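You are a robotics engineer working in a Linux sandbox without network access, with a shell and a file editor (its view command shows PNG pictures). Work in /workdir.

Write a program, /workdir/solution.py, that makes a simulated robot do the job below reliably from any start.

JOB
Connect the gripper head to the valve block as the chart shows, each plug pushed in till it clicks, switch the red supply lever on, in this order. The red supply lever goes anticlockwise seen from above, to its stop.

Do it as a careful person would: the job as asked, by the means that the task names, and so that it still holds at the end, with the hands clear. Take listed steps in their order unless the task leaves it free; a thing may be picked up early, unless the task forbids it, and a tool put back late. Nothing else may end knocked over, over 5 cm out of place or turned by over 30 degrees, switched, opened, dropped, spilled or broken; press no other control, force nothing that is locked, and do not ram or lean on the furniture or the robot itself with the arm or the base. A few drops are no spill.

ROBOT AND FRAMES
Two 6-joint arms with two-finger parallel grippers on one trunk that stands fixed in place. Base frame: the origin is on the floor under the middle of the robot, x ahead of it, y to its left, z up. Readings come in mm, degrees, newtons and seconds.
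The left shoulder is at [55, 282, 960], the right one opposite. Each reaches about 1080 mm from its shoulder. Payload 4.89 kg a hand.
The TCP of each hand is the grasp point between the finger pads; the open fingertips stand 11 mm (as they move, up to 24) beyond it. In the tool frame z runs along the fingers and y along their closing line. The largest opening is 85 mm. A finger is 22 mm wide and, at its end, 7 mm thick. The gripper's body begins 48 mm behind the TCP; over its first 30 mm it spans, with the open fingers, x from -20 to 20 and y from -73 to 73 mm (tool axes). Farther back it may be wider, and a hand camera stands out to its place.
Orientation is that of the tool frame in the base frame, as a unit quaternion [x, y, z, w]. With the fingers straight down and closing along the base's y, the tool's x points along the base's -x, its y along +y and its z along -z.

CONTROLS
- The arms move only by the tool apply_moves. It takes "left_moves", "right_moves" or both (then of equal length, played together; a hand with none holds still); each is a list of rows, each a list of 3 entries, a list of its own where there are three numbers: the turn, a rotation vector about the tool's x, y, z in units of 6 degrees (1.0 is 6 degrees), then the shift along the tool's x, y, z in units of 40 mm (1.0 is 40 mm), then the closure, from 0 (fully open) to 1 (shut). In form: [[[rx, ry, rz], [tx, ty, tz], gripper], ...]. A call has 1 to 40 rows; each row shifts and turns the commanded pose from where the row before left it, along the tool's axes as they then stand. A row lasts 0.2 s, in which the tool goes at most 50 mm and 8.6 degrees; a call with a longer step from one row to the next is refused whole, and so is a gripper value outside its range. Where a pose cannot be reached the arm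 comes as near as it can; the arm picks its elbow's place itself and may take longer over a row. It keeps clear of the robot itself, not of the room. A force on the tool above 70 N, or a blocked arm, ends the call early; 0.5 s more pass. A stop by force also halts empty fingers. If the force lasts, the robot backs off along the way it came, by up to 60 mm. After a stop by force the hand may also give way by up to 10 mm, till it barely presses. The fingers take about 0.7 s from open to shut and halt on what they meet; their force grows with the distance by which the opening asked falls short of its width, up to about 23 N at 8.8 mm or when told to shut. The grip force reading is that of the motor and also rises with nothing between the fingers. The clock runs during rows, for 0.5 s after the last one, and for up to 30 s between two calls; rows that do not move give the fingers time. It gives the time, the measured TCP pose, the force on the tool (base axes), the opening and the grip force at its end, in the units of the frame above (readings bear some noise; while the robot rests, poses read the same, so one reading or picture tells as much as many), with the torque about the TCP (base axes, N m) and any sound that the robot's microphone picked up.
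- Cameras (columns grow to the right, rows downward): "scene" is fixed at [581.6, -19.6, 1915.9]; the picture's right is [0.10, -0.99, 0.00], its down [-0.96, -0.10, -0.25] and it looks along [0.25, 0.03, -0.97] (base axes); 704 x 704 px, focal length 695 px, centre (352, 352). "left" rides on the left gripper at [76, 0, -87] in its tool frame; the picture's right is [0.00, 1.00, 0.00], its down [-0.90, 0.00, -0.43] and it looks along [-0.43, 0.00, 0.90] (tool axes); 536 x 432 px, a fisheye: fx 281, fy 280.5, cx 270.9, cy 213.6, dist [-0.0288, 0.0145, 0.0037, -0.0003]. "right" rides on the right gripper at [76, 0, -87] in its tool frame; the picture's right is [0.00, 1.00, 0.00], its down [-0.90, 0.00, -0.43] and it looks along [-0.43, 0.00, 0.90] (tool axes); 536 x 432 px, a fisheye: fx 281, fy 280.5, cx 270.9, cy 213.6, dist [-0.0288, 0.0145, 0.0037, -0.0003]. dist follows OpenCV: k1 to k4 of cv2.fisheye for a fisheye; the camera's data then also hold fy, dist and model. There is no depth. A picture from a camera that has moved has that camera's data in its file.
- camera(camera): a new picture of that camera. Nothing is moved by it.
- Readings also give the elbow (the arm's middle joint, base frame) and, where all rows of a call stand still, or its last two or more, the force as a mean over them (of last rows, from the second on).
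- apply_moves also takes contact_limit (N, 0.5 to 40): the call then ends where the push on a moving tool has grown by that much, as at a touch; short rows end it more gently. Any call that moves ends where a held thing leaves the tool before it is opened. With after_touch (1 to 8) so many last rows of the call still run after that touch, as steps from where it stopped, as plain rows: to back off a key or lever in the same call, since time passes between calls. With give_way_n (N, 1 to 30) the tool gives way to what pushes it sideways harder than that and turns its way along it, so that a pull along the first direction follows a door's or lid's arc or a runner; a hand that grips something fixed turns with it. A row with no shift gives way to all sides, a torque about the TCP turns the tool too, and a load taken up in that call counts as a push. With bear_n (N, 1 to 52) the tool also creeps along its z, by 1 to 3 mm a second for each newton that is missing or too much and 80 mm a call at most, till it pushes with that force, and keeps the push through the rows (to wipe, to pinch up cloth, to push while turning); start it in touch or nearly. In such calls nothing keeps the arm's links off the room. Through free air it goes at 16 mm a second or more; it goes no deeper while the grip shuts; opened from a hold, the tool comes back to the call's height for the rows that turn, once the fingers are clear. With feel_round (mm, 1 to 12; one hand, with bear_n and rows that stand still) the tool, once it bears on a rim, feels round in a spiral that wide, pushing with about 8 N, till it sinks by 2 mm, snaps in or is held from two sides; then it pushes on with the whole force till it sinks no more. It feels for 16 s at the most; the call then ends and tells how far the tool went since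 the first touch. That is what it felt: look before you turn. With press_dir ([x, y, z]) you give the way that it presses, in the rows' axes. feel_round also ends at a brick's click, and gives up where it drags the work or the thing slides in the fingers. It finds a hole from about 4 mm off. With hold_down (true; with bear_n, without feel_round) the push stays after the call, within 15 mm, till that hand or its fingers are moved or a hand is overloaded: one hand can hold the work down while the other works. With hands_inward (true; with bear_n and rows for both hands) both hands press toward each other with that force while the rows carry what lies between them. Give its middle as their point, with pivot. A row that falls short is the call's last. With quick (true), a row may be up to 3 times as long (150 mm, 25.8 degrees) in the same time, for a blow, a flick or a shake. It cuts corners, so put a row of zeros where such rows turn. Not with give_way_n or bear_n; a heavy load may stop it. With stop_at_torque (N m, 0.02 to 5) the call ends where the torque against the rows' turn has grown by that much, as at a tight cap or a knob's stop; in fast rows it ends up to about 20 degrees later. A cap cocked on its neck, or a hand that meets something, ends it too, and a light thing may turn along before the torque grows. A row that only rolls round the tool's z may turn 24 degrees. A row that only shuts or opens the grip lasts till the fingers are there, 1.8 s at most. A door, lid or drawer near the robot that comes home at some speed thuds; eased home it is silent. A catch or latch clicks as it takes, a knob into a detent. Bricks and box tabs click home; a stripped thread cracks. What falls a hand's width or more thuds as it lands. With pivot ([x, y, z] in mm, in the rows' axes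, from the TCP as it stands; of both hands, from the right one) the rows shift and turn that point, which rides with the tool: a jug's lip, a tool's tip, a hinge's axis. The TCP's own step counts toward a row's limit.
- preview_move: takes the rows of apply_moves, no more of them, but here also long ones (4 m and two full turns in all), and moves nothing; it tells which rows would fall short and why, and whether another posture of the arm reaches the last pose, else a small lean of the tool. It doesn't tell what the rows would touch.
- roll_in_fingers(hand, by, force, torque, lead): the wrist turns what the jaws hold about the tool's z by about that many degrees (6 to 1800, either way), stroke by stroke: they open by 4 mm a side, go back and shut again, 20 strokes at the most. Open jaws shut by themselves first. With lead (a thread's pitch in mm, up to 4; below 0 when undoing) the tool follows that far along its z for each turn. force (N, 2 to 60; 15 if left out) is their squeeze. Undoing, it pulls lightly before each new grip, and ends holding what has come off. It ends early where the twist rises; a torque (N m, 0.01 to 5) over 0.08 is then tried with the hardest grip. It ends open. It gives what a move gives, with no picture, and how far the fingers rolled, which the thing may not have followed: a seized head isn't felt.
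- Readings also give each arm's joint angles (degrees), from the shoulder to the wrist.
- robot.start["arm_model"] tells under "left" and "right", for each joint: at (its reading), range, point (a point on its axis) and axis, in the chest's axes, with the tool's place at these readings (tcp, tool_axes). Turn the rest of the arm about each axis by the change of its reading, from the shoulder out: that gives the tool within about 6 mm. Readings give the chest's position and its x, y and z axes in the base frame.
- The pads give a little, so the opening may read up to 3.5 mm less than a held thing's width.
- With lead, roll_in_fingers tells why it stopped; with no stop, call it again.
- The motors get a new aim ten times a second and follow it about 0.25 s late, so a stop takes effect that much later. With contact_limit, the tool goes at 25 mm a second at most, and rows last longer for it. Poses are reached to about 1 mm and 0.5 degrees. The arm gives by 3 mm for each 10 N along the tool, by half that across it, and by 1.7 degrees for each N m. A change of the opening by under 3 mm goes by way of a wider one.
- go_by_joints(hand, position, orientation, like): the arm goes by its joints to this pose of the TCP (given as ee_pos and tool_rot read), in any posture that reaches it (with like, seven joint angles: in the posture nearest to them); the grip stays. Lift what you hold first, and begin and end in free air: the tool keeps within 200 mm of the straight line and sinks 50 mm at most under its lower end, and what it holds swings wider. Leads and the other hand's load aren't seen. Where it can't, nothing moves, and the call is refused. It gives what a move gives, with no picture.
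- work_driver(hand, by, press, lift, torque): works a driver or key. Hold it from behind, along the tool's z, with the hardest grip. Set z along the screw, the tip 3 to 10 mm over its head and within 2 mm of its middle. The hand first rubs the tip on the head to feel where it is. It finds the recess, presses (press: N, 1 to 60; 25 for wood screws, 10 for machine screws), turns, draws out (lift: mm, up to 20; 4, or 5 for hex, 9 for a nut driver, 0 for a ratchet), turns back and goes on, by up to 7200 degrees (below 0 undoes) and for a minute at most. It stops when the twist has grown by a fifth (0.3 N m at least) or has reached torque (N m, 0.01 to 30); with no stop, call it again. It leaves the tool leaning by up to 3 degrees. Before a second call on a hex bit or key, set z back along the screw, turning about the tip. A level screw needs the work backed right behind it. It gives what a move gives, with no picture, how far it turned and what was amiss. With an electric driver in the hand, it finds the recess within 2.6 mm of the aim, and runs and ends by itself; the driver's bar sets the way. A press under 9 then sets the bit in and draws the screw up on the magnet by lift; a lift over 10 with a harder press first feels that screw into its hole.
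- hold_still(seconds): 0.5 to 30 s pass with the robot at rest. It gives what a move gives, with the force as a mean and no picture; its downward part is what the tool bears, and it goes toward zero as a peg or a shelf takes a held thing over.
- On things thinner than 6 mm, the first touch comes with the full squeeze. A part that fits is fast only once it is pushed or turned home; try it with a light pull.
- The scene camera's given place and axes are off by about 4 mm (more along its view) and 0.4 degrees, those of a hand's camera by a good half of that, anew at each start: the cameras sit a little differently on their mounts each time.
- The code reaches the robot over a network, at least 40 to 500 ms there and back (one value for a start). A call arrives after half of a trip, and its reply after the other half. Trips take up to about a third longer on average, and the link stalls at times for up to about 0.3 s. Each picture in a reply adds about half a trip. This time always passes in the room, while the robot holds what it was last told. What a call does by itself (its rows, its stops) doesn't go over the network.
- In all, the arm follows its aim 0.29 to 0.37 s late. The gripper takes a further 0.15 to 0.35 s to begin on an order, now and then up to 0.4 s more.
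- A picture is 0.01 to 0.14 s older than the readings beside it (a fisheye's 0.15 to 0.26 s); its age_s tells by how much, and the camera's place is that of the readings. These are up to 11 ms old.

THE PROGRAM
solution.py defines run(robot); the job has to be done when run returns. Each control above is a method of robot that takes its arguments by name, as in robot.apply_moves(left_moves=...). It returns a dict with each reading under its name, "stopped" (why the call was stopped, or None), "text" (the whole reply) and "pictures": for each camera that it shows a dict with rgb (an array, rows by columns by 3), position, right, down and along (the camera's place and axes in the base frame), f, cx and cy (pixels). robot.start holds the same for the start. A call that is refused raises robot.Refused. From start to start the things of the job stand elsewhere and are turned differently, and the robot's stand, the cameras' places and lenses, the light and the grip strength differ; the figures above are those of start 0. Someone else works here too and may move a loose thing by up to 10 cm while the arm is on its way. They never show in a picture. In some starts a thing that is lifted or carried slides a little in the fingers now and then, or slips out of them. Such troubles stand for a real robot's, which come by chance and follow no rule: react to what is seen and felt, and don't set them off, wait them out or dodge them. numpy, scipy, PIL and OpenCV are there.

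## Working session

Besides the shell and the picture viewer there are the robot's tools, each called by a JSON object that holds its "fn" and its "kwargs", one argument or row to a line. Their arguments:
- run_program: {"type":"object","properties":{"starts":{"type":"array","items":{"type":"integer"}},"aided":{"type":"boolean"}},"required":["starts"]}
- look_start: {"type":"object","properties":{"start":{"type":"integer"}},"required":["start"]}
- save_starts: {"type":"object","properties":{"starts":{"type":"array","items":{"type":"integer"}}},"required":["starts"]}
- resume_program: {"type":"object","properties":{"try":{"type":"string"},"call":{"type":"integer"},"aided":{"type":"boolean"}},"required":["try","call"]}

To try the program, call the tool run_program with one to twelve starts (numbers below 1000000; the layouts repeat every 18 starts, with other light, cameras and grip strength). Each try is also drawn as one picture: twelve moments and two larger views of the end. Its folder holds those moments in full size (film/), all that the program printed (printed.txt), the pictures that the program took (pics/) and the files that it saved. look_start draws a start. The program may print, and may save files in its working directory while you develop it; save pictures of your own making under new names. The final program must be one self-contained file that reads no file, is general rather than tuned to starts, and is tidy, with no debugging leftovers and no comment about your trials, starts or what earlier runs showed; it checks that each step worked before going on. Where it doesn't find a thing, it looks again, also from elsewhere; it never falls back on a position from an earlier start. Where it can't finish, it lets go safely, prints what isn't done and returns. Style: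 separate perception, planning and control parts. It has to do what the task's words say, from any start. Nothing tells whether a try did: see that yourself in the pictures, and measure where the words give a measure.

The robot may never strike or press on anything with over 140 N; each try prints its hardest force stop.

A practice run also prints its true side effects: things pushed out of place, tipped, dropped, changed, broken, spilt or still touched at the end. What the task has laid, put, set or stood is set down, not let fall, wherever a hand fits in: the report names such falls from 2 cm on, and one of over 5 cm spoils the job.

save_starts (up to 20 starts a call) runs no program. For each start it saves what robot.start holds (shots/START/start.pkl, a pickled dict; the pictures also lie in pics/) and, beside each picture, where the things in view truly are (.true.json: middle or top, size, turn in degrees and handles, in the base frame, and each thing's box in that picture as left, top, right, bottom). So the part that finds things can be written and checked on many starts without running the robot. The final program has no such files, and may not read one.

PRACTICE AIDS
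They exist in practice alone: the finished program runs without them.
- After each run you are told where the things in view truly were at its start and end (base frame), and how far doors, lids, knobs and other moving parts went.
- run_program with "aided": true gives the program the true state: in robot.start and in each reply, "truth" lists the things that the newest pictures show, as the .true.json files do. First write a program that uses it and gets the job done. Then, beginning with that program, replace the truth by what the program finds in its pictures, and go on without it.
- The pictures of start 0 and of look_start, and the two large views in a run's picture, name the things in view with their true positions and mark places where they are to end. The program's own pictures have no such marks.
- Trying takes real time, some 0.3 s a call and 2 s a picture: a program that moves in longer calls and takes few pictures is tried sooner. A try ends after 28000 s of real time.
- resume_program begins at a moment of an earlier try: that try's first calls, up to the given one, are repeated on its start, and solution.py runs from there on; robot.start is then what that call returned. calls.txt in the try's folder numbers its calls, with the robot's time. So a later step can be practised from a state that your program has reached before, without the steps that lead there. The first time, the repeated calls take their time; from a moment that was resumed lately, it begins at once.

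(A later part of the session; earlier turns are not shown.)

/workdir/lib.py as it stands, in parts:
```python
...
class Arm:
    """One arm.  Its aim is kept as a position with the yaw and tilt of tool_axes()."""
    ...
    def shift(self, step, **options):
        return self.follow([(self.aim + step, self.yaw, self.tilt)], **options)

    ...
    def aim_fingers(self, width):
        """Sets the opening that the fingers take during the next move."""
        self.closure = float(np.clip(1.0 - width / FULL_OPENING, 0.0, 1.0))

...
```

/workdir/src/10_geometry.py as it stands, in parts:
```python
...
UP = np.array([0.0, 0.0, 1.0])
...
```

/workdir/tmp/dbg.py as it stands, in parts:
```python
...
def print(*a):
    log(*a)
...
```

```bash
cd /workdir && cat src/30_planning.py src/23_trace.py
```

```text
# ======================================================================================
# Planning
# ======================================================================================

SIDES = {"left": 1.0, "right": -1.0}
TILT_COST = {10.0: 0.0, 0.0: 0.5, 20.0: 0.6, 30.0: 2.0, 40.0: 4.0}
TWIST_COST = {0.0: 0.0, -12.0: 1.5, 12.0: 1.5, -24.0: 4.0, 24.0: 4.0}
TABLE_CLEARANCE = 1.5
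HOVER, SAFE_HEIGHT = 70.0, 175.0
HANG_HEIGHT, HANG_SETBACK = LEAD_LENGTH + 130.0, 45.0


@dataclass
class Grasp:
    """A pose of the hand in the base frame at which it takes hold of a plug or a cable."""
    side: str
    plug: Plug
    position: np.ndarray
    yaw: float
    tilt: float
    twist: float
    cost: float

    @property
    def opening(self):
        return 26.0 + 0.4 * abs(self.twist)


def hand_hull(opening):
    """Points on the outside of the hand, in the tool frame."""
    half = opening / 2.0
    sections = [(24, 11, half + 7), (5, 11, half + 10), (-13, 12, half + 14), (-27, 18, half + 32),
                (-45, 20, 0.6 * half + 47), (-63, 20, 0.3 * half + 61), (-85, 38, 0.3 * half + 55),
                (-120, 42, 42), (-170, 45, 45), (-230, 60, 60)]
    rim = [(i, j) for i, j in itertools.product((-1, -0.5, 0, 0.5, 1), repeat=2) if max(abs(i), abs(j)) == 1]
    camera = CAMERA_IN_TOOL + grid([-25, 0, 22], [-24, 0, 24], [-35, 8]).reshape(-1, 3)
    return np.vstack([[(i * x, j * y, z) for z, x, y in sections for i, j in rim], camera])


def grip_offset(tilt):
    """The TCP from the middle of a plug that lies on the table: (along the plug, 0, up)."""
    c, s = np.cos(np.radians(tilt)), np.sin(np.radians(tilt))
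    return np.array([8.0 - FINGER_REACH * s - FINGER_HALF_WIDTH * c, 0.0,
                     TABLE_CLEARANCE + FINGER_REACH * c + FINGER_HALF_WIDTH * s - PLUG_RADIUS])


class Planner:
    """Chooses which plug goes next, in which hand, and where a lead's other end is laid."""

    def __init__(self, bench, table, kinematics):
        self.bench, self.table, self.kinematics = bench, table, kinematics
        self.setbacks = []

    def clearance(self, position, yaw, tilt, opening, seated):
        hull = self.bench.local(position + hand_hull(opening) @ tool_axes(yaw, tilt).T)
        return box_distance(hull, BLOCK_BOXES[1:] + CHART_BOXES + [WALL_BOX] + seated_boxes(seated)).min()

    def failures_at(self, spot, radius):
        return sum(np.linalg.norm(old.plug.centre - spot) < radius for old in self.setbacks)

    def hover(self, grasp):
        return self.kinematics[grasp.side].nearest(grasp.position + HOVER * UP, grasp.yaw, grasp.tilt, 8.0)

    def grasp(self, side, plug, tilt, twist, seated, margin=1.5):
        """The grasp with this tilt and this twist from the plug's axis, or None."""
        position = self.bench.world(plug.centre + turned(plug.yaw + twist) @ grip_offset(tilt))
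        yaw = wrap(self.bench.yaw + plug.yaw + twist)
        for yaw in (yaw, yaw - 360.0 * np.sign(yaw)):
            if self.kinematics[side].reaches(position + 25.0 * UP, yaw, tilt, 4.0 + margin):
                break
        else:
            return None
        grasp = Grasp(side, plug, position, yaw, tilt, twist, TILT_COST[tilt] + TWIST_COST[twist])
        clearance = min(self.clearance(spot, yaw, tilt, grasp.opening, seated) for spot in (position, self.hover(grasp)))
        soles = grid(np.arange(-16.0, 11.0, 2.0), np.r_[-23:-11:2, 13:24:2], [0.0]).reshape(-1, 3) @ turned(plug.yaw + twist).T + plug.centre
        if clearance < 2.0 + margin or box_distance(soles - [0, 0, 4], BLOCK_BOXES[:1]).min() <= margin:
            return None
        grasp.cost += max(20.0 - clearance, 0.0) / 5.0 + 14.0 * self.table.clutter_at(soles).mean()
        grasp.cost += sum(1.5 + 1.5 * (old.tilt == tilt and old.twist == twist) for old in self.setbacks
                          if np.linalg.norm(old.plug.centre - plug.centre) < 25.0)
        return grasp

    def grasps(self, plug, seated, twists=TWIST_COST):
        """All grasps on a plug, the best first; none where it has been tried too often."""
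        if self.failures_at(plug.centre, 15.0) >= 3:
            return []
        options = (self.grasp(side, plug, tilt, twist, seated) for side, tilt, twist in itertools.product(SIDES, TILT_COST, twists))
        return sorted((grasp for grasp in options if grasp), key=lambda grasp: grasp.cost)

    def refit(self, grasp, plug, seated):
        """The grasp, fitted to a closer view of its plug, or None."""
        options = (self.grasp(grasp.side, plug, grasp.tilt, twist, seated, 0.0) for twist in TWIST_COST)
        return min((option for option in options if option and abs(option.yaw - grasp.yaw) < 45.0), key=lambda g: g.cost, default=None)

    def can_insert(self, side, name, tilt):
        seat = self.bench.world(np.array([6.0 - SEATED_DEPTH, PORT_Y[name], PORT_Z + 20.0]) + grip_offset(tilt))
        return self.kinematics[side].reaches(seat, self.bench.yaw, tilt, 6.0)

    def hang_pose(self, side, spot, grasp_tilt):
        """The pose at which the far plug of the held lead hangs over a spot, or None."""
        position = self.bench.world([spot[0] + HANG_SETBACK, spot[1], HANG_HEIGHT])
        return next(((position, self.bench.yaw, tilt) for tilt in (15.0, 25.0, 35.0, 45.0)
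                     if tilt > grasp_tilt and self.kinematics[side].reaches(position, self.bench.yaw, tilt)), None)

    def open_spots(self, near, low, high):
        """Places before the blocks, between two distances from a point, and what speaks against each."""
        spots = grid(np.arange(-165.0, -64.0, 10.0), np.arange(-390.0, 391.0, 15.0), [PLUG_RADIUS]).reshape(-1, 3)
        span = np.linalg.norm(spots[:, :2] - near[:2], axis=1)
        cost = (20.0 * self.table.clutter_at(spots, 22.0) + np.maximum(110.0 - edge_distance(spots), 0.0) / 20.0
                + np.maximum(100.0 - box_distance(spots, BLOCK_BOXES), 0.0) / 12.0 + np.maximum(low - span, 0.0) / 25.0)
        for plug in self.table.plugs:
            cost += 3.0 * np.exp(-np.sum((spots - plug.centre) ** 2, axis=1) / 70.0 ** 2)
        order = [k for k in np.argsort(cost) if span[k] <= high]
        return spots[order], cost[order]

    def landing(self, side, tilt, first, second, seated):
        """(cost, spot) for laying down the far plug of a lead that goes into the first port."""
        tail = np.array([-40.0, PORT_Y[first], PLUG_RADIUS])
        best = (np.inf, None)
        for spot, cost in itertools.islice(zip(*self.open_spots(tail, 190.0, 275.0)), 0, 90, 2):
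            if cost >= best[0]:
                break
            if self.hang_pose(side, spot, tilt):
                laid = Plug(PORT_KIND[first], spot, bearing(spot - tail))
                onward = [g.cost for g in self.grasps(laid, seated, (0.0, -12.0, 12.0)) if self.can_insert(g.side, second, g.tilt)]
                best = min(best, (cost + min(onward, default=8.0), spot), key=lambda option: option[0])
        return best

    def resting_place(self, side, tilt, other_end):
        """(spot, yaw of the hand) for putting a plug down without its cable going over the table's edge."""
        spots, costs = self.open_spots(other_end, 200.0, 265.0)
        for k in np.argsort(costs + np.abs(spots[:, 1]) / 80.0 + np.abs(spots[:, 0] + 100.0) / 20.0):
            yaw = self.bench.yaw + np.copysign(75.0, spots[k, 1] - other_end[1])
            if self.kinematics[side].reaches(self.bench.world(spots[k] + 90.0 * UP), yaw, tilt):
                return spots[k], yaw
        return np.array([-100.0, 0.6 * other_end[1], PLUG_RADIUS]), self.bench.yaw

    def next_lead(self, pairs, seated, side_at_work):
        """(grasp, port, landing spot) for the lead that is best begun next, or None."""
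        landings, options = {}, []
        grasps = sorted((grasp for plug in self.table.fresh() for grasp in self.grasps(plug, seated)), key=lambda g: g.cost)
        for grasp, pair in itertools.product(grasps, pairs):
            for first, second in (pair, pair[::-1]):
                cost = grasp.cost + 1.0 * (grasp.side != side_at_work) + (300.0 - abs(PORT_Y[first] - PORT_Y[second])) / 100.0
                if PORT_KIND[first] != grasp.plug.kind or any(cost >= option[0] for option in options):
                    continue
                if self.can_insert(grasp.side, first, grasp.tilt):
                    case = (grasp.side, max(grasp.tilt, 10.0), first, second)
                    if case not in landings:
                        landings[case] = self.landing(*case, seated)
                    landing_cost, spot = landings[case]
                    if spot is not None:
                        options.append((cost + landing_cost, grasp, first, spot))
        return min(options, key=lambda option: option[0])[1:] if options else None

    def second_grasp(self, plug, port, seated, side_at_work):
        """The best grasp on a lead's free end; one that reaches the port goes before any other."""
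        return min(self.grasps(plug, seated), default=None, key=lambda grasp: grasp.cost + 0.5 * (grasp.side != side_at_work)
                   + 10.0 * (not self.can_insert(grasp.side, port, grasp.tilt)))

    def cable_grasp(self, kind, course, distance, seated):
        """The best grasp on a cable, near a distance along its course of bench points, or None."""
        options = []
        lengths = np.cumsum(np.linalg.norm(np.diff(course, axis=0), axis=1))
        for k in range(7, len(course) - 2, 2):
            spot, yaw = np.r_[course[k], PLUG_RADIUS], bearing(course[k + 2] - course[k - 2])
            if edge_distance(spot) > 15.0 and self.table.clutter_at(course[k - 2:k + 3]).mean() > 0.35:
                options += [(grasp.cost + abs(lengths[k] - distance) / 60.0, grasp) for way in (0.0, 180.0)
                            for grasp in self.grasps(Plug(kind, spot, wrap(yaw + way)), seated, (0.0,))[:1]]
        return min(options, key=lambda option: option[0])[1] if options else None

    def drag_end(self, pinch, plug, goal):
        """Where a pinched point of a cable goes for its plug to trail behind it to a goal."""
        way = heading(bearing(goal - plug.centre))
        end = np.clip((goal + way * np.linalg.norm(pinch - plug.centre))[:2], TABLE_LOW + 75.0, TABLE_HIGH - 75.0)
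        if abs(end[1]) < 280.0:
            end[0] = min(end[0], -90.0)
        return end

    def lever_stroke(self, angle, tilt):
        """Places of the TCP, from behind the handle round to a little past its stop."""
        c, s = np.cos(np.radians(tilt)), np.sin(np.radians(tilt))
        fingertips = np.array([FINGER_REACH * s, 0.0, -FINGER_REACH * c - FINGER_HALF_WIDTH * s])
        stroke = []
        for turn in np.arange(12.0, angle - 18.0, -6.0)[::-1]:
            push = heading(turn + 90.0)
            standoff = 6.0 + FINGER_HALF_WIDTH * abs(push[0]) + FINGER_THICKNESS * abs(push[1])
            stroke.append(LEVER_PIVOT + 31.0 * heading(turn) - standoff * push - 6.0 * UP - fingertips)
        return self.bench.world(stroke)


def trace(top, plug, ends=(), length=LEAD_LENGTH + 30.0):
    """Follows a plug's cable by a beam search over smooth curves.

    Returns the likeliest course and, for each (point, yaw) in ends, how well the cable
    can be followed into it, from 0 to 1.
    """
    light, red, blue = np.moveaxis(top.contrast, -1, 0)
    signal = (blue - red) / 0.22 if plug.kind == AIR else -light / 0.1 - np.maximum(blue - red - 0.15, 0.0) / 0.1
    signal, seen = signal.astype(np.float32), top.seen.astype(np.float32)
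    stride, bends = 4.0, np.array([-17.0, -9.0, -3.5, 0.0, 3.5, 9.0, 17.0])
    beams = np.array([[*(plug.along(PLUG_TAIL) + side * heading(plug.yaw + 90.0))[:2], plug.yaw + 180.0, 0.0]
                      for side in (-1.5, 0.0, 1.5)])
    courses = beams[:, None, :2]
    quality = np.zeros(len(ends))
    for count in range(1, int(length / stride)):
        parents = np.repeat(np.arange(len(beams)), len(bends))
        bend = np.tile(bends, len(beams))
        yaw = beams[parents, 2] + bend
        ahead = np.column_stack([np.cos(np.radians(yaw)), np.sin(np.radians(yaw))])
        spots, across = beams[parents, :2] + stride * ahead, ahead[:, ::-1] * [-4.5, 4.5]
        middle = top.at(signal, spots)
        flank = np.maximum(np.minimum(top.at(signal, spots + across), top.at(signal, spots - across)), 0.0)
        reward = np.where(top.at(seen, spots) > 0.9, np.clip(middle - 0.7 * flank, 0.0, 1.0), 0.35)
        scores = beams[parents, 3] + reward - (bend / 22.0) ** 2
        order = np.argsort(-scores)
        cells = np.round(np.column_stack([spots / 2.0, yaw / 12.0])[order]).astype(np.int64) @ [1 << 32, 1 << 16, 1]
        keep = order[np.sort(np.unique(cells, return_index=True)[1])[:500]]
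        beams = np.column_stack([spots, yaw, scores])[keep]
        courses = np.concatenate([courses[parents[keep]], beams[:, None, :2]], axis=1)
        for k, (point, end_yaw) in enumerate(ends if count * stride > 0.55 * LEAD_LENGTH else ()):
            there = (np.linalg.norm(beams[:, :2] - point[:2], axis=1) < 6.0) & (np.abs(wrap(beams[:, 2] - end_yaw)) < 40.0)
            if there.any():
                quality[k] = max(quality[k], beams[there, 3].max() / count)
    return courses[0], quality


def glyph_of(ink):
    """A character's ink, cut out and brought to a standard size."""
    labels = ndimage.label(ink > 0.5)[0]
    inner = labels[len(labels) // 4:-len(labels) // 4]
    if not inner.any():
        return np.zeros(16 * 16)
    stroke = labels == np.bincount(inner[inner > 0]).argmax()
    rows, columns = np.nonzero(stroke)
    ink = ink * ndimage.binary_dilation(stroke, iterations=3)
    height, middle = np.ptp(rows) + 1.0, (columns.min() + columns.max()) / 2.0
    width = max(np.ptp(columns) + 1.0, 0.6 * height)
    cut = cv2.getRectSubPix(ink.astype(np.float32), (int(width * 1.2), int(height * 1.2)), (middle, (rows.min() + rows.max()) / 2.0))
    glyph = cv2.GaussianBlur(cv2.resize(cut, (16, 16), interpolation=cv2.INTER_AREA), (0, 0), 0.7).ravel()
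    return (glyph - glyph.mean()) / (np.linalg.norm(glyph - glyph.mean()) + 1e-9)


def read_column(cells, kinds, names):
    """The names on a column of tiles, or None where they are in doubt."""
    def sample(name):
        font = cv2.FONT_HERSHEY_COMPLEX if name == "1" else cv2.FONT_HERSHEY_SIMPLEX
        return glyph_of(cv2.putText(np.zeros((96, 96), np.uint8), name, (18, 72), font, 2.2, 255, 8, cv2.LINE_AA) / 255.0)

    samples = np.array([sample(name) for name in names])
    glyphs = np.array([glyph_of(ramp(cell, np.percentile(cell, 15), np.percentile(cell, 97))) for cell in cells])
    likeness = glyphs @ samples.T - [[kind != PORT_KIND[name] for name in names] for kind in kinds]
    rows, columns = linear_sum_assignment(-likeness)
    log(likeness[rows, columns].round(2), min(likeness[a, columns[a]] + likeness[b, columns[b]] - likeness[a, columns[b]] - likeness[b, columns[a]] for a, b in itertools.combinations(rows, 2)))  #DBG
    return [names[k] for k in columns] if likeness[rows, columns].min() > 0.55 else None


def read_chart(view, bench):
    """The chart's (valve port, head port) pairs, or None where it can't be read in this view."""
    down, right = grid(np.arange(260.0, -20.0, -0.5), np.arange(260.0, -260.0, -0.5)).transpose(2, 0, 1)
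    slope = np.array([np.sin(np.radians(CHART_LEAN)), 0.0, np.cos(np.radians(CHART_LEAN))])
    points = bench.world(CHART_FOOT + down[..., None] * slope + right[..., None] * [0.0, 1.0, 0.0])
    light, red, blue = np.moveaxis(view.sample(Colours(view).layers, points), -1, 0)
    paper_red, paper_blue = np.median(red[140:420, 400:640]), np.median(blue[140:420, 400:640])
    coloured = (red < paper_red - 0.16) & (light > 0)
    boxes = []
    for (across,) in ndimage.find_objects(ndimage.label(ndimage.grey_closing(coloured.mean(axis=0), 61) > 0.35)[0]):
        filled = ndimage.label(ndimage.binary_closing(coloured[:, across].mean(axis=1) > 0.3, iterations=14))[0]
        if 50 < across.stop - across.start < 130 and filled.any():
            rows = np.flatnonzero(filled == np.bincount(filled[filled > 0]).argmax())
            boxes.append((across.start, rows[0], across.stop - across.start, len(rows)))
    if len(boxes) != 2 or abs(boxes[0][3] - boxes[1][3]) > 25 or boxes[0][3] < 200:
        return None
    columns, middles = [], []
    for (left, top, width, height), names in zip(boxes, (VALVE_PORTS, HEAD_PORTS)):
        pitch = height / len(names)
        cuts = [np.s_[int(top + (k + 0.08) * pitch):int(top + (k + 0.92) * pitch), left + width // 6:left + width - width // 6]
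                for k in range(len(names))]
        kinds = [AIR if np.percentile(blue[cut], 70) > paper_blue + 0.12 else SENSOR for cut in cuts]
        columns.append(read_column([np.exp(light[cut]) for cut in cuts], kinds, names))
        middles.append(top + (np.arange(len(names)) + 0.5) * pitch)
    if None in columns:
        return None
    across = np.linspace(boxes[0][0] + boxes[0][2], boxes[1][0], 60)
    darkest = ndimage.minimum_filter1d(light, 13, axis=0)
    lines = [[ndimage.map_coordinates(darkest, [np.linspace(a, b, 60), across], order=1).mean() for b in middles[1]] for a in middles[0]]
    pairs = [(columns[0][a], columns[1][b]) for a, b in zip(*linear_sum_assignment(lines))]
    return pairs if all(PORT_KIND[a] == PORT_KIND[b] for a, b in pairs) else None
```

```bash
cd /workdir && cat src/22_leads.py src/20_perception.py src/21_ports.py
```

```text
@dataclass(eq=False)
class Plug:
    """A plug lying on the table: its middle and heading in the bench frame."""
    kind: str
    centre: np.ndarray
    yaw: float
    misfit: float = 0.0
    since: int = 0
    seen: int = 0

    def along(self, offset):
        return self.centre + offset * heading(self.yaw)

    def matches(self, other):
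        return self.kind == other.kind and np.linalg.norm(self.centre - other.centre) < 12.0


def clear_of_hand(view, points, opening):
    """Whether a hand camera sees these points past its own fingers."""
    rays = (points - view.position) @ view.axes @ CAMERA_AXES_IN_TOOL.T
    steps = (FINGER_HALF_WIDTH + 2.0 - CAMERA_IN_TOOL[0]) / np.minimum(rays[..., 0], -1e-6)
    y, z = np.abs(steps * rays[..., 1]), CAMERA_IN_TOOL[2] + steps * rays[..., 2]
    tip = FINGER_REACH + 4.0 - 11.0 * (opening / FULL_OPENING) ** 2
    finger = (z < tip) & (y > 0.36 * opening) & (y < opening / 2 + 14.0 + 1.1 * np.maximum(tip - 20.0 - z, 0.0))
    return ~finger & (z > -35.0)


def plug_outline(points, eye, kind, blur):
    """Soft masks of a plug's coloured parts and of all of it, as seen from an eye at points in its own frame."""
    rays = points - eye
    lean, skew = rays[:, 0] / rays[:, 2], rays[:, 1] / rays[:, 2]
    along, across = eye[0] - eye[2] * lean, eye[1] - eye[2] * skew
    stretch = np.sqrt(1.0 + skew ** 2)
    miss = np.abs(across) / stretch
    nearest = along - lean * across * skew / stretch ** 2
    end_blur = blur * np.sqrt(1.0 + (lean / stretch) ** 2)

    def soft(inside):
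        return 0.5 + 0.5 * np.tanh(inside)

    def cylinder(rear, front, radius):
        chord = lean * np.sqrt(np.maximum(radius ** 2 - miss ** 2, 0.0)) / stretch
        ends = soft((nearest + np.abs(chord) - rear) / end_blur) * soft((front - nearest + np.abs(chord)) / end_blur)
        return soft((radius - miss) / blur) * ends, soft((BODY_FRONT - nearest - chord) / end_blur)

    barrel, on_body = cylinder(BODY_REAR, COLLAR_FRONT, PLUG_RADIUS)
    relief = cylinder(PLUG_TAIL, BODY_REAR, RELIEF_RADIUS)[0]
    pin = cylinder(COLLAR_FRONT, PLUG_TIP, PIN_RADIUS[kind])[0]
    coloured = np.maximum(barrel * on_body, relief * (1.0 - barrel * (1.0 - on_body)))
    return coloured, np.maximum(np.maximum(barrel, relief), pin)


def mismatch(seen, expected):
    return np.sum((seen - expected) ** 2) / (np.sum(seen ** 2) + np.sum(expected ** 2) + 1e-6)


class TopView:
    """A hand camera's picture laid out flat at one height, on a grid of bench points."""

    def __init__(self, view, bench, middle, half, step, opening=FULL_OPENING, boxes=FIXED_BOXES, z=PLUG_RADIUS):
        self.step, self.z = step, z
        self.corner = np.asarray(middle[:2], float) - half
        span = np.arange(0.0, 2 * half + step / 2, step)
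        self.points = grid(self.corner[0] + span, self.corner[1] + span, [z])[:, :, 0]
        self.eye = bench.local(view.position)
        world = bench.world(self.points)
        colours = Colours(view)
        rows, columns = np.indices(colours.light.shape)
        lit = (np.hypot(columns - view.centre[0], rows - view.centre[1]) < 0.98 * view.focal[0]).astype(np.float32)
        self.seen = (view.sample(lit, world) > 0.99) & clear_of_hand(view, world, opening) & ~hidden_by(boxes, self.eye, self.points)
        self.body = {kind: view.sample(mask, world) * self.seen for kind, mask in colours.body.items()}
        layers = view.sample(colours.layers, world)
        self.contrast = (layers - self._ground(layers)) * self.seen[..., None]
        self.thing = ramp(np.linalg.norm(self.contrast * [1.0, 1.5, 1.5], axis=-1), 0.07, 0.2)

    def _ground(self, layers):
        """The colours of the surface under the leads."""
        skip = max(int(round(3.0 / self.step)), 1)
        nearest = ndimage.distance_transform_edt(~self.seen[::skip, ::skip], return_distances=False, return_indices=True)
        coarse = np.clip((layers[::skip, ::skip][tuple(nearest)] - [3.0, 0, 0]) * 90 + [0, 128, 128], 0, 255)
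        ground = (cv2.medianBlur(coarse.round().astype(np.uint8), 15).astype(np.float32) - [0, 128, 128]) / 90 + [3.0, 0, 0]
        return cv2.resize(ground.astype(np.float32), None, fx=skip, fy=skip)[:layers.shape[0], :layers.shape[1]]

    def at(self, image, points):
        cells = np.moveaxis((np.asarray(points)[..., :2] - self.corner) / self.step, -1, 0)
        return ndimage.map_coordinates(image.astype(np.float32, copy=False), cells, order=1)

    def apparent(self, point):
        """Where a point at another height shows in this view."""
        return self.eye + (point - self.eye) * (self.z - self.eye[2]) / (point[2] - self.eye[2])

    def fit_plug(self, kind, spot, yaws=range(0, 360, 20)):
        """The plug whose coloured body shows at this spot."""
        distance = np.linalg.norm(spot - self.eye)
        near = self.seen & (np.linalg.norm(self.points - spot, axis=-1) < 36.0)
        points, body, thing = self.points[near], self.body[kind][near], self.thing[near]
        blur = 0.6 + distance / 350.0

        def outline(pose):
            middle, axes = np.r_[pose[:2], self.z], turned(pose[2])
            return plug_outline((points - middle) @ axes, (self.eye - middle) @ axes, kind, blur)

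        def misses(pose):
            coloured, whole = outline(pose)
            return np.r_[body - coloured, 0.7 * whole * (1.0 - thing), 0.25 * (1.0 - whole) * thing]

        lean = (spot - self.eye) / (spot - self.eye)[2]
        guesses = [np.r_[spot[:2] + (6.0 + 2.0 * lean @ heading(yaw)) * heading(yaw)[:2], yaw] for yaw in yaws]
        guesses.sort(key=lambda pose: np.sum(misses(pose) ** 2))
        starts = guesses[:1] + [g for g in guesses if abs(wrap(g[2] - guesses[0][2])) > 100][:1]
        fit = min((least_squares(misses, g, x_scale=[1, 1, 4], max_nfev=12) for g in starts), key=lambda f: f.cost)
        coloured = outline(fit.x)[0]
        body = body * (np.linalg.norm(points[:, :2] - fit.x[:2] + 4.0 * heading(fit.x[2])[:2], axis=1) < 19.0)
        misfit = mismatch(body, coloured) if np.sum(coloured) * self.step ** 2 > 150.0 else 1.0
        return Plug(kind, np.r_[fit.x[:2], self.z], wrap(fit.x[2]), misfit)

    def plugs(self, kinds=(AIR, SENSOR)):
        found = []
        for kind in kinds:
            blob = cv2.GaussianBlur(self.body[kind], (0, 0), 3.5 / self.step)
            peaks = (blob > 0.55) & (blob == ndimage.maximum_filter(blob, int(13 / self.step)))
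            for spot in self.points[peaks & (edge_distance(self.points) > -60.0)]:
                found.append(self.fit_plug(kind, spot))
        found.sort(key=lambda plug: plug.misfit)
        return [plug for k, plug in enumerate(found) if plug.misfit < 0.2 and not any(plug.matches(p) for p in found[:k])]


class Table:
    """What is known to lie on the table, pieced together from top views."""

    STEP = 2.0

    def __init__(self):
        self.corner = TABLE_LOW - 60.0
        self.points = grid(*(np.arange(low - 60.0, high + 60.0, self.STEP) for low, high in zip(TABLE_LOW, TABLE_HIGH)), [PLUG_RADIUS])[:, :, 0]
        self.clutter = np.full(self.points.shape[:2], 0.06, np.float32)
        self.plugs = []
        self.clock = self.disturbed = 0

    def disturb(self):
        self.disturbed = self.clock

    def fresh(self):
        """The plugs that were seen since a lead was last moved."""
        return [plug for plug in self.plugs if plug.seen > self.disturbed]

    def update(self, top):
        """Takes in a view.  A plug keeps the time since which it has lain as it does."""
        self.clock += 1
        margin = ndimage.distance_transform_edt(np.pad(top.seen, 1))[1:-1, 1:-1] * top.step
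        margin *= np.linalg.norm(top.points - top.eye, axis=-1) < 1.6 * top.eye[2]
        shown = top.at(margin, self.points) > 3.0
        self.clutter[shown] = top.at(top.thing, self.points[shown])
        found = [plug for plug in top.plugs() if top.at(margin, [plug.along(-6.0)])[0] > 3.0]
        for plug in found:
            plug.since = min((old.since for old in self.plugs if old.matches(plug)), default=self.clock)
            plug.seen = self.clock
        self.plugs = found + [old for old in self.plugs if top.at(margin, [old.centre])[0] < 15.0
                              and not any(old.matches(plug) for plug in found)]
        return found

    def clutter_at(self, points, blur=0.0):
        clutter = cv2.GaussianBlur(self.clutter, (0, 0), blur / self.STEP) if blur else self.clutter
        cells = np.moveaxis((points[..., :2] - self.corner) / self.STEP, -1, 0)
        return ndimage.map_coordinates(clutter, cells, order=1)


@dataclass
class Seat:
    """How a plug sits in the fingers, against how it was expected to."""
    shift: np.ndarray
    pitch: float
    doubt: float


def seat_in_hand(view, kind, middle, axes, with_pin):
    """Fits the held plug about its expected middle and axes, or gives None.

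    The coloured body gives the shift.  The pitch needs the pin, and so a plain ground behind it.
    """
    colours = Colours(view)
    eye = (view.position - middle) @ axes
    onward = np.array([eye[2], 0.0, -eye[0]]) / np.hypot(eye[0], eye[2])
    tip = PLUG_TIP * onward[0] + 3.0
    ahead, across = grid(np.arange(-27.0, tip + 11.0, 0.5), np.arange(-8.5, 8.6, 0.5)).reshape(-1, 2).T
    points = np.outer(ahead, onward) + np.outer(across, [0.0, 1.0, 0.0])
    body = view.sample(colours.body[kind], (points @ axes.T + middle)[None])[0] * (ahead < 12.0)
    layers = view.sample(colours.layers, (points @ axes.T + middle)[None])[0]

    def outline(pose):
        shift, turn = np.r_[pose[:2], 0.0], Rotation.from_euler("y", -pose[2], degrees=True).as_matrix()
        return plug_outline((points - shift) @ turn, (eye - shift) @ turn, kind, 0.7)

    def best(misses, guesses):
        return min((least_squares(misses, guess, x_scale=[1, 1, 3], max_nfev=15) for guess in guesses), key=lambda fit: fit.cost).x

    pose = best(lambda pose: np.r_[body - outline(pose)[0], 0.5 * pose[0], pose[1], 10.0 * pose[2]], [np.zeros(3)])
    doubt = 0.0
    if with_pin:
        gap = (np.abs(across - pose[1]) < 5.0) & (ahead > 0.0)
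        ground = np.median(layers[gap & (ahead > tip + 5.0)], axis=0)
        thing = ramp(np.linalg.norm((layers[gap] - ground) * [1.0, 1.5, 1.5], axis=-1), 0.08, 0.25)

        def misses(pose):
            coloured, whole = outline(pose)
            return np.r_[body - coloured, 1.5 * (thing - whole[gap]), 0.5 * pose[0], 0.1 * pose[2]]

        pose = best(misses, [pose + [0.0, 0.0, pitch] for pitch in (-8.0, 8.0)])
        doubt = np.mean((thing - outline(pose)[1][gap]) ** 2)
    if mismatch(body, outline(pose)[0]) > 0.3:
        return None
    return Seat(np.r_[pose[:2], 0.0], pose[2], doubt)


# ======================================================================================
# Perception
# ======================================================================================

def ramp(values, low, high):
    return np.clip((values - low) / (high - low), 0.0, 1.0).astype(np.float32)


class Colours:
    """Soft masks of the job's colours in a view, free of the picture's colour cast."""

    TABLE_TINT = np.array([0.06, -0.11])

    def __init__(self, view):
        smooth = cv2.GaussianBlur(view.rgb.astype(np.float32), (0, 0), 0.6)
        log = np.log(smooth + 8.0)
        tint = np.stack([log[..., 0] - log[..., 1], log[..., 2] - log[..., 1]], axis=-1)
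        self.light = log.mean(axis=-1)
        table = self.TABLE_TINT
        for reach in (0.16, 0.08):
            near = np.linalg.norm(tint - table, axis=-1) < reach
            if near.sum() > 500:
                bright = near & (self.light >= np.percentile(self.light[near], 70))
                table = np.median(tint[bright], axis=0)
        red, blue = np.moveaxis(tint - table, -1, 0).astype(np.float32)
        self.blueness = blue - red
        self.greenness = -red - np.maximum(blue + 0.2, 0.0)
        self.body = {AIR: ramp(blue + 0.5 * red, 0.2, 0.4) * ramp(-red, 0.0, 0.08), SENSOR: ramp(np.minimum(-red, -blue), 0.08, 0.25)}
        self.layers = np.dstack([self.light, red, blue])
        self.red = ramp(red, 0.35, 0.55) * ramp(blue, -0.4, -0.25)
        self.yellow = ramp(-blue, 0.25, 0.45) * ramp(red, -0.05, 0.05)


def landmark_points():
    """Points on top of the fixture: yellow ones, red ones, and ones that are neither."""
    yellow = grid([9, 14, 20, 25, 30], np.linspace(-209, -11, 23), [BAR_Z]).reshape(-1, 3)
    red = grid([27, 30, 33], np.linspace(11, 63, 10), [115]).reshape(-1, 3)
    plain = np.vstack([grid([12, 20], np.linspace(80, 205, 12), [BAR_Z]).reshape(-1, 3),
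                       grid([39], np.r_[-170:-49:10], [BAR_Z]).reshape(-1, 3),
                       grid([12, 20, 28], [-232, 10], [BAR_Z]).reshape(-1, 3),
                       grid([30], [-2, 2, 72, 76], [115]).reshape(-1, 3)])
    return yellow, red, plain


def bench_score(sights, bench):
    """How well the yellow bar and the red lever fit the (view, yellow, red) sights."""
    bar, lever, plain = (bench.world(points)[None] for points in landmark_points())
    scores = [view.sample(yellow, bar).mean() + 0.6 * view.sample(red, lever).mean()
              - 0.6 * np.maximum(view.sample(yellow, plain[:, :-4]), 0).mean()
              - 0.2 * view.sample(red, plain[:, -4:]).mean() for view, yellow, red in sights]
    return float(np.mean(scores))


def find_bench(views, guess=None):
    """Rough place of the two blocks, or None.  Views from several sides fix the height."""
    colours = [Colours(view) for view in views]

    def sights(blur):
        return [(view, cv2.GaussianBlur(c.yellow, (0, 0), blur), cv2.GaussianBlur(c.red, (0, 0), blur))
                for view, c in zip(views, colours)]

    def posed(x):
        return Bench(np.array(x[:3]), x[3])

    coarse, fine = sights(2.0), sights(0.8)
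    guesses = [(0.0, (*guess.origin, guess.yaw))] if guess else []
    for view, c in zip(views, [] if guess else colours):
        count, _, stats, centres = cv2.connectedComponentsWithStats((c.red > 0.5).astype(np.uint8))
        blobs = [k for k in np.argsort(-stats[:, cv2.CC_STAT_AREA]) if k and stats[k, cv2.CC_STAT_AREA] > 25]
        for k, z, yaw in itertools.product(blobs[:2], range(550, 951, 40), range(-80, 81, 5)):
            lever = view.at_height(centres[k], z + LEVER_PIVOT[2])
            x = np.r_[lever - turned(yaw) @ (LEVER_PIVOT - [0, 14, 0]), yaw]
            guesses.append((bench_score(coarse, posed(x)), tuple(x)))
    if not guesses:
        return None
    best = np.array(max(guesses)[1])
    along = (best[:3] - views[0].position) / np.linalg.norm(best[:3] - views[0].position)
    steps = np.array([[0, 0, 0, 0], [5, 0, 0, 0], [0, 5, 0, 0], [*(25 * along), 0], [0, 0, 0, 2]])
    for stage in (coarse, fine):
        fit = minimize(lambda x: -bench_score(stage, posed(x)), best, method="Nelder-Mead",
                       options={"initial_simplex": best + steps, "xatol": 0.3, "fatol": 1e-3})
        best = fit.x
    return posed(best) if -fit.fun > 0.6 else None


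def lever_angle(view, bench):
    """Where the red handle points, in the bench frame, or None where it isn't seen."""
    angles = np.arange(-130.0, 60.0)
    handle = grid(np.arange(16.0, 43.0, 2.0), [-4.0, 0.0, 4.0], [6.0]).reshape(-1, 3)
    points = np.array([LEVER_PIVOT + handle @ turned(angle).T for angle in angles])
    cover = view.sample(Colours(view).red, bench.world(points)).mean(axis=1)
    return angles[cover > 0.9 * cover.max()].mean() if cover.max() > 0.6 else None


def face_patch(view, image, bench, name, half, step=0.25):
    """The image around a port as seen from straight ahead, with the points that it shows."""
    span = np.arange(-half, half + step / 2, step)
    points = bench.world(grid([0.0], PORT_Y[name] + span, PORT_Z + span)[0])
    return view.sample(image, points), points


def find_holes(view, colours, bench, search, names=PORT_Y):
    """Pixels of the empty ports' holes, by port name."""
    holes = {}
    for name in names:
        sight = bench.local(view.position) - [0.0, PORT_Y[name], PORT_Z]
        if -sight[0] < 0.66 * np.linalg.norm(sight):
            continue
        air = PORT_KIND[name] == AIR
        reach = 7.0 if search < 5 else 10.0
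        span = np.arange(-reach, reach + 0.1, 0.25)
        radius = np.hypot(*np.meshgrid(span, span))
        ring = cv2.GaussianBlur(((radius > (3.8 if air else 4.6)) & (radius < 8.5)).astype(np.float32), (0, 0), 4)
        patch, points = face_patch(view, colours.blueness if air else colours.greenness, bench, name, reach + search)
        if air or search >= 5:
            patch = np.maximum(patch, 0.0)
        match = cv2.matchTemplate(patch, ring, cv2.TM_CCOEFF_NORMED, mask=(radius <= reach).astype(np.float32))
        match = np.nan_to_num(match, nan=0.0, posinf=0.0, neginf=0.0)
        row, column = np.unravel_index(match.argmax(), match.shape)
        inside = 0 < row < len(match) - 1 and 0 < column < len(match) - 1
        if inside and match[row, column] > 0.7 and patch.max() > (0.35 if air else 0.1):
            holes[name] = view.project(points[row + len(span) // 2, column + len(span) // 2])
    return holes


def calibrate(bench, views):
    """Fits the bench and the hand cameras' mounts to the ports in (side, view) pairs.

    Returns the bench and the mount error for each side, or None where too few ports agree.
    """
    colours = [Colours(view) for _, view in views]
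    x = np.r_[bench.origin, bench.yaw, np.zeros(12)]

    def unpack(x):
        return Bench(x[:3], x[3]), {"left": x[4:10], "right": x[10:16]}

    def misses(x, holes):
        bench, mounts = unpack(x)
        return np.vstack([view.remounted(mounts[side]).project([bench.port(n) for n in found]) - list(found.values())
                          for (side, view), found in zip(views, holes) if found])

    prior = 0.25 / np.tile([1.5, 1.5, 4.0, 0.25, 0.25, 0.25], 2)
    for search, scale in ((15.0, 2.0), (12.0, 1.5), (6.0, 0.7), (2.5, 0.3)):
        bench, mounts = unpack(x)
        holes = [find_holes(view.remounted(mounts[side]), c, bench, search) for (side, view), c in zip(views, colours)]
        if sum(len(found) for found in holes) < 8:
            return None
        x = least_squares(lambda x: np.r_[misses(x, holes).ravel(), prior * x[4:]], x, loss="soft_l1", f_scale=scale).x
    errors = np.linalg.norm(misses(x, holes), axis=1)
    print("calibration", len(errors), [len(h) for h in holes], np.percentile(errors, [50, 90]).round(2), x.round(2))  #DBG
    return unpack(x) if np.sum(errors < 1.0) >= 4 * len(views) else None
```

```bash
cd /workdir && cat build.sh tmp/dbg.py tmp/sum.sh tmp/lg.sh tmp/vv.py; ls runs runs/009 runs/009/*
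```

```text
#!/bin/bash
cd /workdir
cat src/[0-9]*.py > lib.py
cat lib.py "$@" > solution.py


np.set_printoptions(precision=1, suppress=True, linewidth=200)
CLOCK, VIEWS, LOG = [0.0], [], []
_print = print
def log(*a):
    LOG.append("%5.0f " % CLOCK[0] + " ".join(str(x) for x in a))
def print(*a):
    log(*a)
def run(robot):
    import pickle, traceback
    job = Job(robot)
    job.MAX_TROUBLES, job.MAX_STEPS = 10, 36
    try:
        job.run()
    except Exception:
        log(traceback.format_exc()); _print(traceback.format_exc()[-200:])
    open('log.txt', 'w').write("\n".join(LOG) + "\n")
    pickle.dump({'bench': job.bench and vars(job.bench), 'views': [(t, s, w, vars(v)) for t, s, w, v in VIEWS]}, open('views.pkl', 'wb'))
    _print(CLOCK[0], sum('Trouble' in l for l in LOG), LOG[-1][-90:])
#!/bin/bash
# sum.sh run : compact one line per insertion + all anomalies
python3 - "$@" <<'P'
import re,sys,glob
for f in sorted(sum((glob.glob(f'/workdir/runs/{p}*/log.txt') for p in sys.argv[1:]),[])):
    print('==',f.split('/')[-2]); cur=''
    for l in open(f):
        l=re.sub(r'np.float\d+|array','',l); l=re.sub(r' +',' ',l).strip()
        t=l.split(' ')[0]
        m=re.search(r'(LEAD|END) (\w) (\w)\w+ \[ ?(\S+) (\S+).*tilt (\d+) twist (\S+) cost (\S+)',l)
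        if m:
            if cur: print(cur)
            cur=f'{t} {m[1][0]}{m[2]}{m[3]} ({float(m[4]):.0f},{float(m[5]):.0f}) t{m[6]} c{m[8]}'; continue
        m=re.search(r'gauge \(\(\[ ?(\S+) ?, (\S+) ?\]\), \((\S+)\), \(?([\d.]+)',l)
        if m: cur+=f' G({float(m[1]):.1f},{float(m[2]):.1f},p{m[3]}'+(f',d{m[4]})' if float(m[4])>.025 else ')'); continue
        m=re.search(r'probe (\S+) (\S+) tip \[ ?(\S+) (\S+) (\S+?) ?\] \[ ?(\S+)',l)
        if m: cur+=f' [{m[3]} {m[4]} {m[5]}]'; continue
        m=re.search(r'pushed depth (\S+) \[ ?(\S+)',l)
        if m: cur+=f' P{m[1]}/{m[2]}'+('' if 'snap' in l else ' NOSNAP'); continue
        if re.search(r'Trouble|DRAG|shoved|seen|Traceback|Error|Not done|ended early|gauge None|lever \[|pinched',l) or ('STOP' in l and 'touch' not in l and 'contact' not in l):
            if cur: print(cur); cur=''
            print('  *',l[:150])
    if cur: print(cur)
P
#!/bin/bash
# lg.sh run from to
awk -v a=$2 -v b=$3 '$1>=a && $1<=b' /workdir/runs/$1/log.txt | grep -v "edge \|candidate.*False.* -\?0.0[0-9]$" | sed 's/np.float64//g; s/array//g; s/  */ /g' | cut -c1-150
# vv.py cols scale run:t ...  (crop to the fingers)
from data import *
a=sys.argv[1:]; cols=int(a[0]); sc=float(a[1]); ims=[]; C={}
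full='f' in a
for x in a[2:]:
    if x=='f': continue
    r,t=x.split(':')
    if r not in C: C[r]=views(r)
    t,s,w,v=near(C[r][1],float(t)); im=np.ascontiguousarray(v.rgb[::-1,::-1])
    if not full: im=im[100:260,205:325]
    im=cv2.resize(im,None,fx=sc,fy=sc,interpolation=cv2.INTER_CUBIC if sc>1 else cv2.INTER_AREA)
    cv2.putText(im,'%s %.0f %s'%(r.split('t')[-1],t,s[0]),(4,16),0,.55,(255,255,0),2); ims.append(im)
save(tile(ims,cols))
runs:
002_start0
003_start0
004_start0
005_start0
006_start1
006_start10
006_start13
006_start16
006_start2
006_start7
007_start0
007_start10
007_start13
007_start2
008_start0
008_start1
008_start10
008_start16
008_start2
008_start7
009_start16
009_start3ls: cannot access 'runs/009': No such file or directory
ls: cannot access 'runs/009/*': No such file or directory
```

```bash
cd /workdir && ls runs/009_start16 runs/009_start16/film | head -40; tmp/sum.sh 009_start16 | grep -v "changed by as much" | cut -c1-170
```

```text
runs/009_start16:
calls.txt
film
film.png
log.txt
pics
printed.txt
solution.py
views.pkl

runs/009_start16/film:
00_0s.png
01_60s.png
02_86s.png
03_123s.png
04_153s.png
05_224s.png
06_284s.png
07_395s.png
08_494s.png
09_687s.png
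10_804s.png
11_929s.png
== 009_start16
60 L2r (-0,325) t10 c0.6 G(0.1,-0.2,p-2.1) [3.4 -0.1 -0.8] P12.9/-11.
108 EDr (-126,-14) t10 c0.7 G(0.8,-0.2,p-2.2) [3.5 -0.1 -1.] P12.9/-15.3
145 L5r (0,-389) t30 c2.4 G(1.3,-0.1,p-0.9) [3.8 -0.3 -0.8] P13.9/-8.6
192 EFr (-130,-166) t10 c0.5
 G(0.9,-0.1,p-2.4)
 [2. -0.2 -1.2] [5.4 -0.2 -1.1] P13.3/-9.5
246 LBl (-48,400) t10 c1.0 G(1.1,0.2,p-2.3) [3. 0. -1.] P12.7/-9.4
293 E1l (-123,178) t10 c0.0 G(0.0,0.1,p-3.9)
 [-0.1 1.6 -0.] [3.4 0.3 -1.8] P12.3/-12.2
364 L4r (121,-296) t40 c5.6
  * 380 Trouble: the plug has slipped out of the fingers
  * 414 DRAG left [-63.4 50.9 7. ] yaw 14 tilt 10 cost 0.0 to [-141. 365.]
  * 423 pinched 2.0 [-0.6 0. -0.4]
  * 426 STOP stopped in row 9 (left hand): the force on the tool passed its limit at 83 N (the readings are from after the
  * 426 Trouble: the left arm's move ended early: stopped in row 9 (left hand): the force on the tool passed its limit at 83 N (the readings are from afte
467 L4l (133,143) t0 c7.6
  * 474 Trouble: the fingers met something above the table
514 L4r (49,-307) t20 c6.8
 G(-0.8,0.2,p1.4)
 [-1.4 0.5 -1.]
 [-2.4 0.2 -3.] [0.5 -0.4 0.6] P10.5/-23.3
583 ECr (-126,327) t10 c0.6 G(2.3,0.1,p15.3,d0.073) G(1.9,-0.4,p10.0,d0.041) G(1.6,-0.2,p9.5) [2.3 0.1 -1.3] P13.8/-10.8
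  * 648 DRAG left [-53.1 92.2 7. ] yaw 7 tilt 20 cost 1.5 to [-141. 365.]
  * 654 Trouble: the fingers met something above the table
681 L3r (134,145) t0 c10.9 G(1.6,0.0,p6.7,d0.057) G(1.4,0.0,p-3.7,d0.097) G(1.5,0.1,p-3.7) [3.1 0.3 -1.4] P13.4/-11.6
733 EAr (-100,340) t10 c0.4 G(0.8,-0.1,p-0.5) [2.6 -0.2 -1.1] P13.4/-14.5
  * 776 DRAG right [ -13.6 -273.1 7. ] yaw 15 tilt 10 cost 0.0 to [-141. -372.]
  * 785 pinched 2.3 [-0.4 0.5 -0.5]
801 L6r (69,-291) t20 c0.7 G(4.8,-0.1,p49.8,d0.123) G(0.7,0.2,p-0.3,d0.113) G(5.5,-0.0,p51.3,d0.126) G(2.1,0.3,p13.2,d0.072) [3.8 -0.1 -0.1] P13.7/-10.2
853 EEr (-84,-228) t20 c1.8 G(0.2,0.2,p-1.6) [3.4 0.5 -0.6] P13.3/-12.4
  * 902 shoved 2.6083554379205154 [-2.3 0.7 2.7] heard: snap
  * 919 lever [ 53.4 26.6 124.7] [-1.8 -2.2 -0.1] heard: snap
  * 922 lever [ 57.3 33.5 125.3] [-0.2 -1.1 -0.1] heard: snapheard: click
```

```bash
cd /workdir && tmp/lg.sh 009_start16 465 476; tmp/lg.sh 009_start16 646 656; grep -n -E "^ *[0-9]+.*(47[0-9]|65[0-5])\.[0-9]" runs/009_start16/calls.txt | head -20; head -3 runs/009_start16/calls.txt
```

```text
 467 LEAD 4 left [133. 142.9 7. ] yaw 33 tilt 0 twist -24 cost 7.6 Q [-105. 330. 7.] plugs 6
 471 hover (([0.3, 1.3, 0. ]), 3, (0.01)) ((8.0), -24.0)
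 474 lowered [-0. -2.1 6.3] [-0.7 0.1 -0.3] None
 474 Trouble: the fingers met something above the table
 648 DRAG left [-53.1 92.2 7. ] yaw 7 tilt 20 cost 1.5 to [-141. 365.]
 654 lowered [-0.7 -3.1 6.5] [-0.6 0.7 1.4] None
 654 Trouble: the fingers met something above the table
240:240 470.7 s apply_moves
241:241 470.8 s camera
242:242 472.8 s apply_moves
243:243 474.3 s apply_moves
244:244 475.2 s apply_moves
245:245 476.7 s apply_moves
246:246 479.0 s apply_moves
247:247 479.0 s camera
333:333 651.7 s apply_moves
334:334 653.0 s apply_moves
335:335 654.5 s apply_moves
336:336 655.8 s apply_moves
1 1.9 s apply_moves
2 8.5 s apply_moves
3 8.6 s camera
```

```bash
cd /workdir && for f in runs/008_start*/log.txt runs/009_start*/log.txt; do echo $f; grep -E "candidate|END " $f | awk '/candidate/{printf "%s ", $NF} /END /{printf "| "}'; echo; done; for f in runs/00[89]_start*/log.txt; do grep lowered $f | sed 's/.*lowered \[//; s/\].*//' | awk '{printf "%s ", $3}'; echo; done
```

```text
runs/008_start0/log.txt
3.15 0.00 -1.20 | 3.14 -1.20 -1.20 | 3.16 -0.80 -1.03 | 3.20 | 3.09 | 3.02 | 3.20 | 3.20 | 3.20 | 
runs/008_start1/log.txt
3.19 0.01 0.00 | 3.14 | 3.11 | 3.13 | 2.61 -1.20 -1.20 | 3.19 | 
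runs/008_start10/log.txt
3.18 | 2.84 -1.20 -1.20 | 3.01 0.00 | 2.64 | 3.03 | 3.12 | 
runs/008_start16/log.txt
3.11 | 2.93 0.08 | 3.16 | 3.05 | 
runs/008_start2/log.txt
3.03 | 3.10 | -1.19 3.03 -1.20 | 3.09 | 2.97 | 3.06 | 
runs/008_start7/log.txt
0.00 3.07 -1.20 -1.20 1.00 | 2.75 -1.18 -1.15 | 2.65 | 3.15 -1.18 | 3.16 | 2.59 | 3.18 | 
runs/009_start16/log.txt
3.15 | 0.00 3.13 | 0.00 3.19 | 3.16 0.00 | 3.19 | 3.16 | 
runs/009_start3/log.txt
3.01 0.00 | 2.40 | 3.19 | 3.06 0.09 | 2.63 0.13 | 3.18 | 
0.2 -1.1 -0.7 1.2 0.9 0.6 0.1 0. 0. 0. 0.4 -1. -1.3 
-0.4 -0.2 -0.2 0.3 1.1 -0.5 1.2 1.5 0.3 1.1 0.9 3. 1.5 -0.5 
-0.2 -0.5 -0.5 -0.8 -0.4 1.3 0.5 1.8 3.1 1.9 1.8 -0.3 0.8 -0.3 
0.1 1.2 0. 0.5 1.1 1. 0.7 -0.5 -1.7 
-0. 0.4 0.8 0.1 0.1 0.1 -0.1 -0.1 -0.4 -0. 0.3 1. 1. 
-1.1 -0.3 0.8 -0.2 0.1 0.2 -0.5 -0.5 0.3 0.1 -1. -0.5 2.4 4. 1.7 0.1 
-0.9 -1. -0.7 -0.8 -0.3 1.4 -1.2 -0.4 6.3 2.5 0.2 6.5 -1.2 -0.9 0.2 -0.8 -0.1 
0.3 1.1 -0.1 0.2 1. -0.1 -0. 0.7 0.5 0.4 1.3 1.2 
```

```bash
cd /workdir && cat > tmp/t_low.py <<'E'

np.set_printoptions(precision=1, suppress=True, linewidth=200)
CLOCK, VIEWS = [0.0], []
def log(*a): pass
def run(robot):
    s = robot.start
    print(s['text'][:600])
    for k in range(3):
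        r = robot.hold_still(seconds=0.5)
        print(r['time_s'], r['left_ee_pos'], r['left_joint angles'], r['left_contact_force'])
E
./build.sh tmp/t_low.py
```

```text
(no output)
```

{"fn": "resume_program", "kwargs": {
  "try": "009_start16",
  "call": 335
}}

```text
start 16: the program ran to its end; ended at 656 s after 3 calls; force stops 1, the hardest at 82 N; side effects: hk lead is still touched; picture: runs/010_start16/film.png
truly, at the start (base frame, mm): blue air line middle [340.0, 144.0, 732.0]; air coupling middle [469.0, 228.0, 737.0], turned -62.0 degrees; air coupling middle [422.0, 167.0, 737.0], turned -62.0 degrees; blue air line middle [376.0, 71.0, 733.0]; air coupling middle [509.0, 149.0, 737.0], turned -64.0 degrees; air coupling middle [459.0, 91.0, 737.0], turned -64.0 degrees; blue air line middle [673.0, 88.0, 787.0]; air coupling middle [717.0, 189.0, 737.0], turned -14.0 degrees; air coupling middle [731.0, 114.0, 737.0], turned -14.0 degrees; blue air line middle [967.0, -345.0, 733.0]; air coupling middle [991.0, -271.0, 737.0], turned -9.0 degrees; air coupling middle [1032.0, -207.0, 737.0], turned -9.0 degrees; grey sensor lead middle [962.0, -252.0, 733.0]; sensor plug middle [979.0, -169.0, 737.0], turned -24.0 degrees; sensor plug middle [1037.0, -118.0, 737.0], turned -24.0 degrees; grey sensor lead middle [955.0, -500.0, 733.0]
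truly, at the end (base frame, mm): blue air line middle [618.0, -122.0, 750.0]; air coupling middle [589.0, 44.0, 774.0], turned -45.0 degrees; air coupling middle [768.0, -135.0, 774.0], turned -45.0 degrees; blue air line middle [653.0, -142.0, 760.0]; air coupling middle [616.0, 23.0, 775.0], turned -45.0 degrees; air coupling middle [819.0, -181.0, 775.0], turned 133.0 degrees; blue air line middle [674.0, 88.0, 787.0]; air coupling middle [717.0, 189.0, 737.0], turned -14.0 degrees; air coupling middle [731.0, 114.0, 737.0], turned -14.0 degrees; blue air line middle [458.0, 104.0, 733.0]; air coupling middle [544.0, 70.0, 737.0], turned -122.0 degrees; air coupling middle [529.0, -29.0, 737.0], turned -121.0 degrees; grey sensor lead middle [965.0, -253.0, 733.0]; sensor plug middle [979.0, -169.0, 737.0], turned -23.0 degrees; sensor plug middle [1037.0, -117.0, 737.0], turned -25.0 degrees; grey sensor lead middle [703.0, -201.0, 741.0]
time_s: 652.3
left_ee_pos: [627.5, -67.2, 768.3]
left_tool_rot: [-0.431, 0.885, 0.069, 0.161]
left_contact_force: [0.2, 1.0, 0.0]
left_wrist_torque: [-0.02, -0.02, 0.04]
left_grip_width: 20.2
left_gripper_force: 0.1
left_joint angles: [36.7, 50.5, 0.0, 76.7, 128.8, 110.0, 88.4]
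left_elbow: [318.7, 218.7, 1228.8]
right_ee_pos: [314.4, -442.0, 1198.4]
right_tool_rot: [-0.001, 1.0, 0.011, 0.024]
right_contact_force: [0.6, -0.2, 0.0]
right_wrist_torque: [-0.01, 0.0, -0.02]
right_grip_width: 85.2
right_gripper_force: 0.1
right_joint angles: [-39.7, -37.8, 0.0, 106.5, 69.9, 87.2, -39.7]
right_elbow:
653.4 [627.5, -67.2, 768.5] [36.7, 50.5, 0.0, 76.7, 128.8, 110.0, 88.4] [-0.5, 0.5, 0.4]
654.4 [627.5, -67.2, 768.5] [36.7, 50.5, 0.0, 76.7, 128.8, 110.0, 88.4] [-0.1, -0.2, 0.5]
655.5 [627.5, -67.2, 768.5] [36.7, 50.5, 0.0, 76.7, 128.8, 110.0, 88.4] [-0.4, 0.1, -0.3]
```

```bash
cd /workdir && cat > tmp/t_low.py <<'E'

np.set_printoptions(precision=1, suppress=True, linewidth=200)
CLOCK, VIEWS = [0.0], []
def log(*a): pass
def run(robot):
    s = robot.start
    a = Arm(robot, 'left'); a.aim_fingers(20.)
    def p(): 
        r = robot.hold_still(seconds=0.5)
        print(r['time_s'], r['left_ee_pos'], a.aim, r['right_ee_pos'], r['left_contact_force'], a.stopped)
    p()
    a.shift(-3*UP, speed=20., contact_limit=8.); p()
    a.shift(30*UP, speed=120.); p()
    a.shift(-14*UP, speed=120.); p()
    a.shift(-16*UP, speed=20., contact_limit=8.); p()
    a.shift(0*UP, speed=20.); p()
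E
./build.sh tmp/t_low.py; sed -n 305,336p runs/009_start16/calls.txt | tr '\n' ';'
```

```text
305 599.2 s camera;306 600.7 s apply_moves;307 600.8 s camera;308 602.2 s apply_moves;309 602.3 s camera;310 604.4 s apply_moves;311 605.6 s apply_moves;312 606.7 s apply_moves;313 608.8 s apply_moves;314 611.7 s apply_moves;315 612.6 s apply_moves;316 613.9 s apply_moves;317 615.4 s apply_moves;318 617.1 s apply_moves;319 617.1 s camera;320 620.6 s apply_moves;321 620.7 s camera;322 626.5 s apply_moves;323 630.2 s apply_moves;324 630.2 s camera;325 634.3 s apply_moves;326 634.4 s camera;327 638.8 s apply_moves;328 638.9 s camera;329 642.6 s apply_moves;330 642.6 s camera;331 647.9 s apply_moves;332 647.9 s camera;333 651.7 s apply_moves;334 653.0 s apply_moves;335 654.5 s apply_moves;336 655.8 s apply_moves;
```

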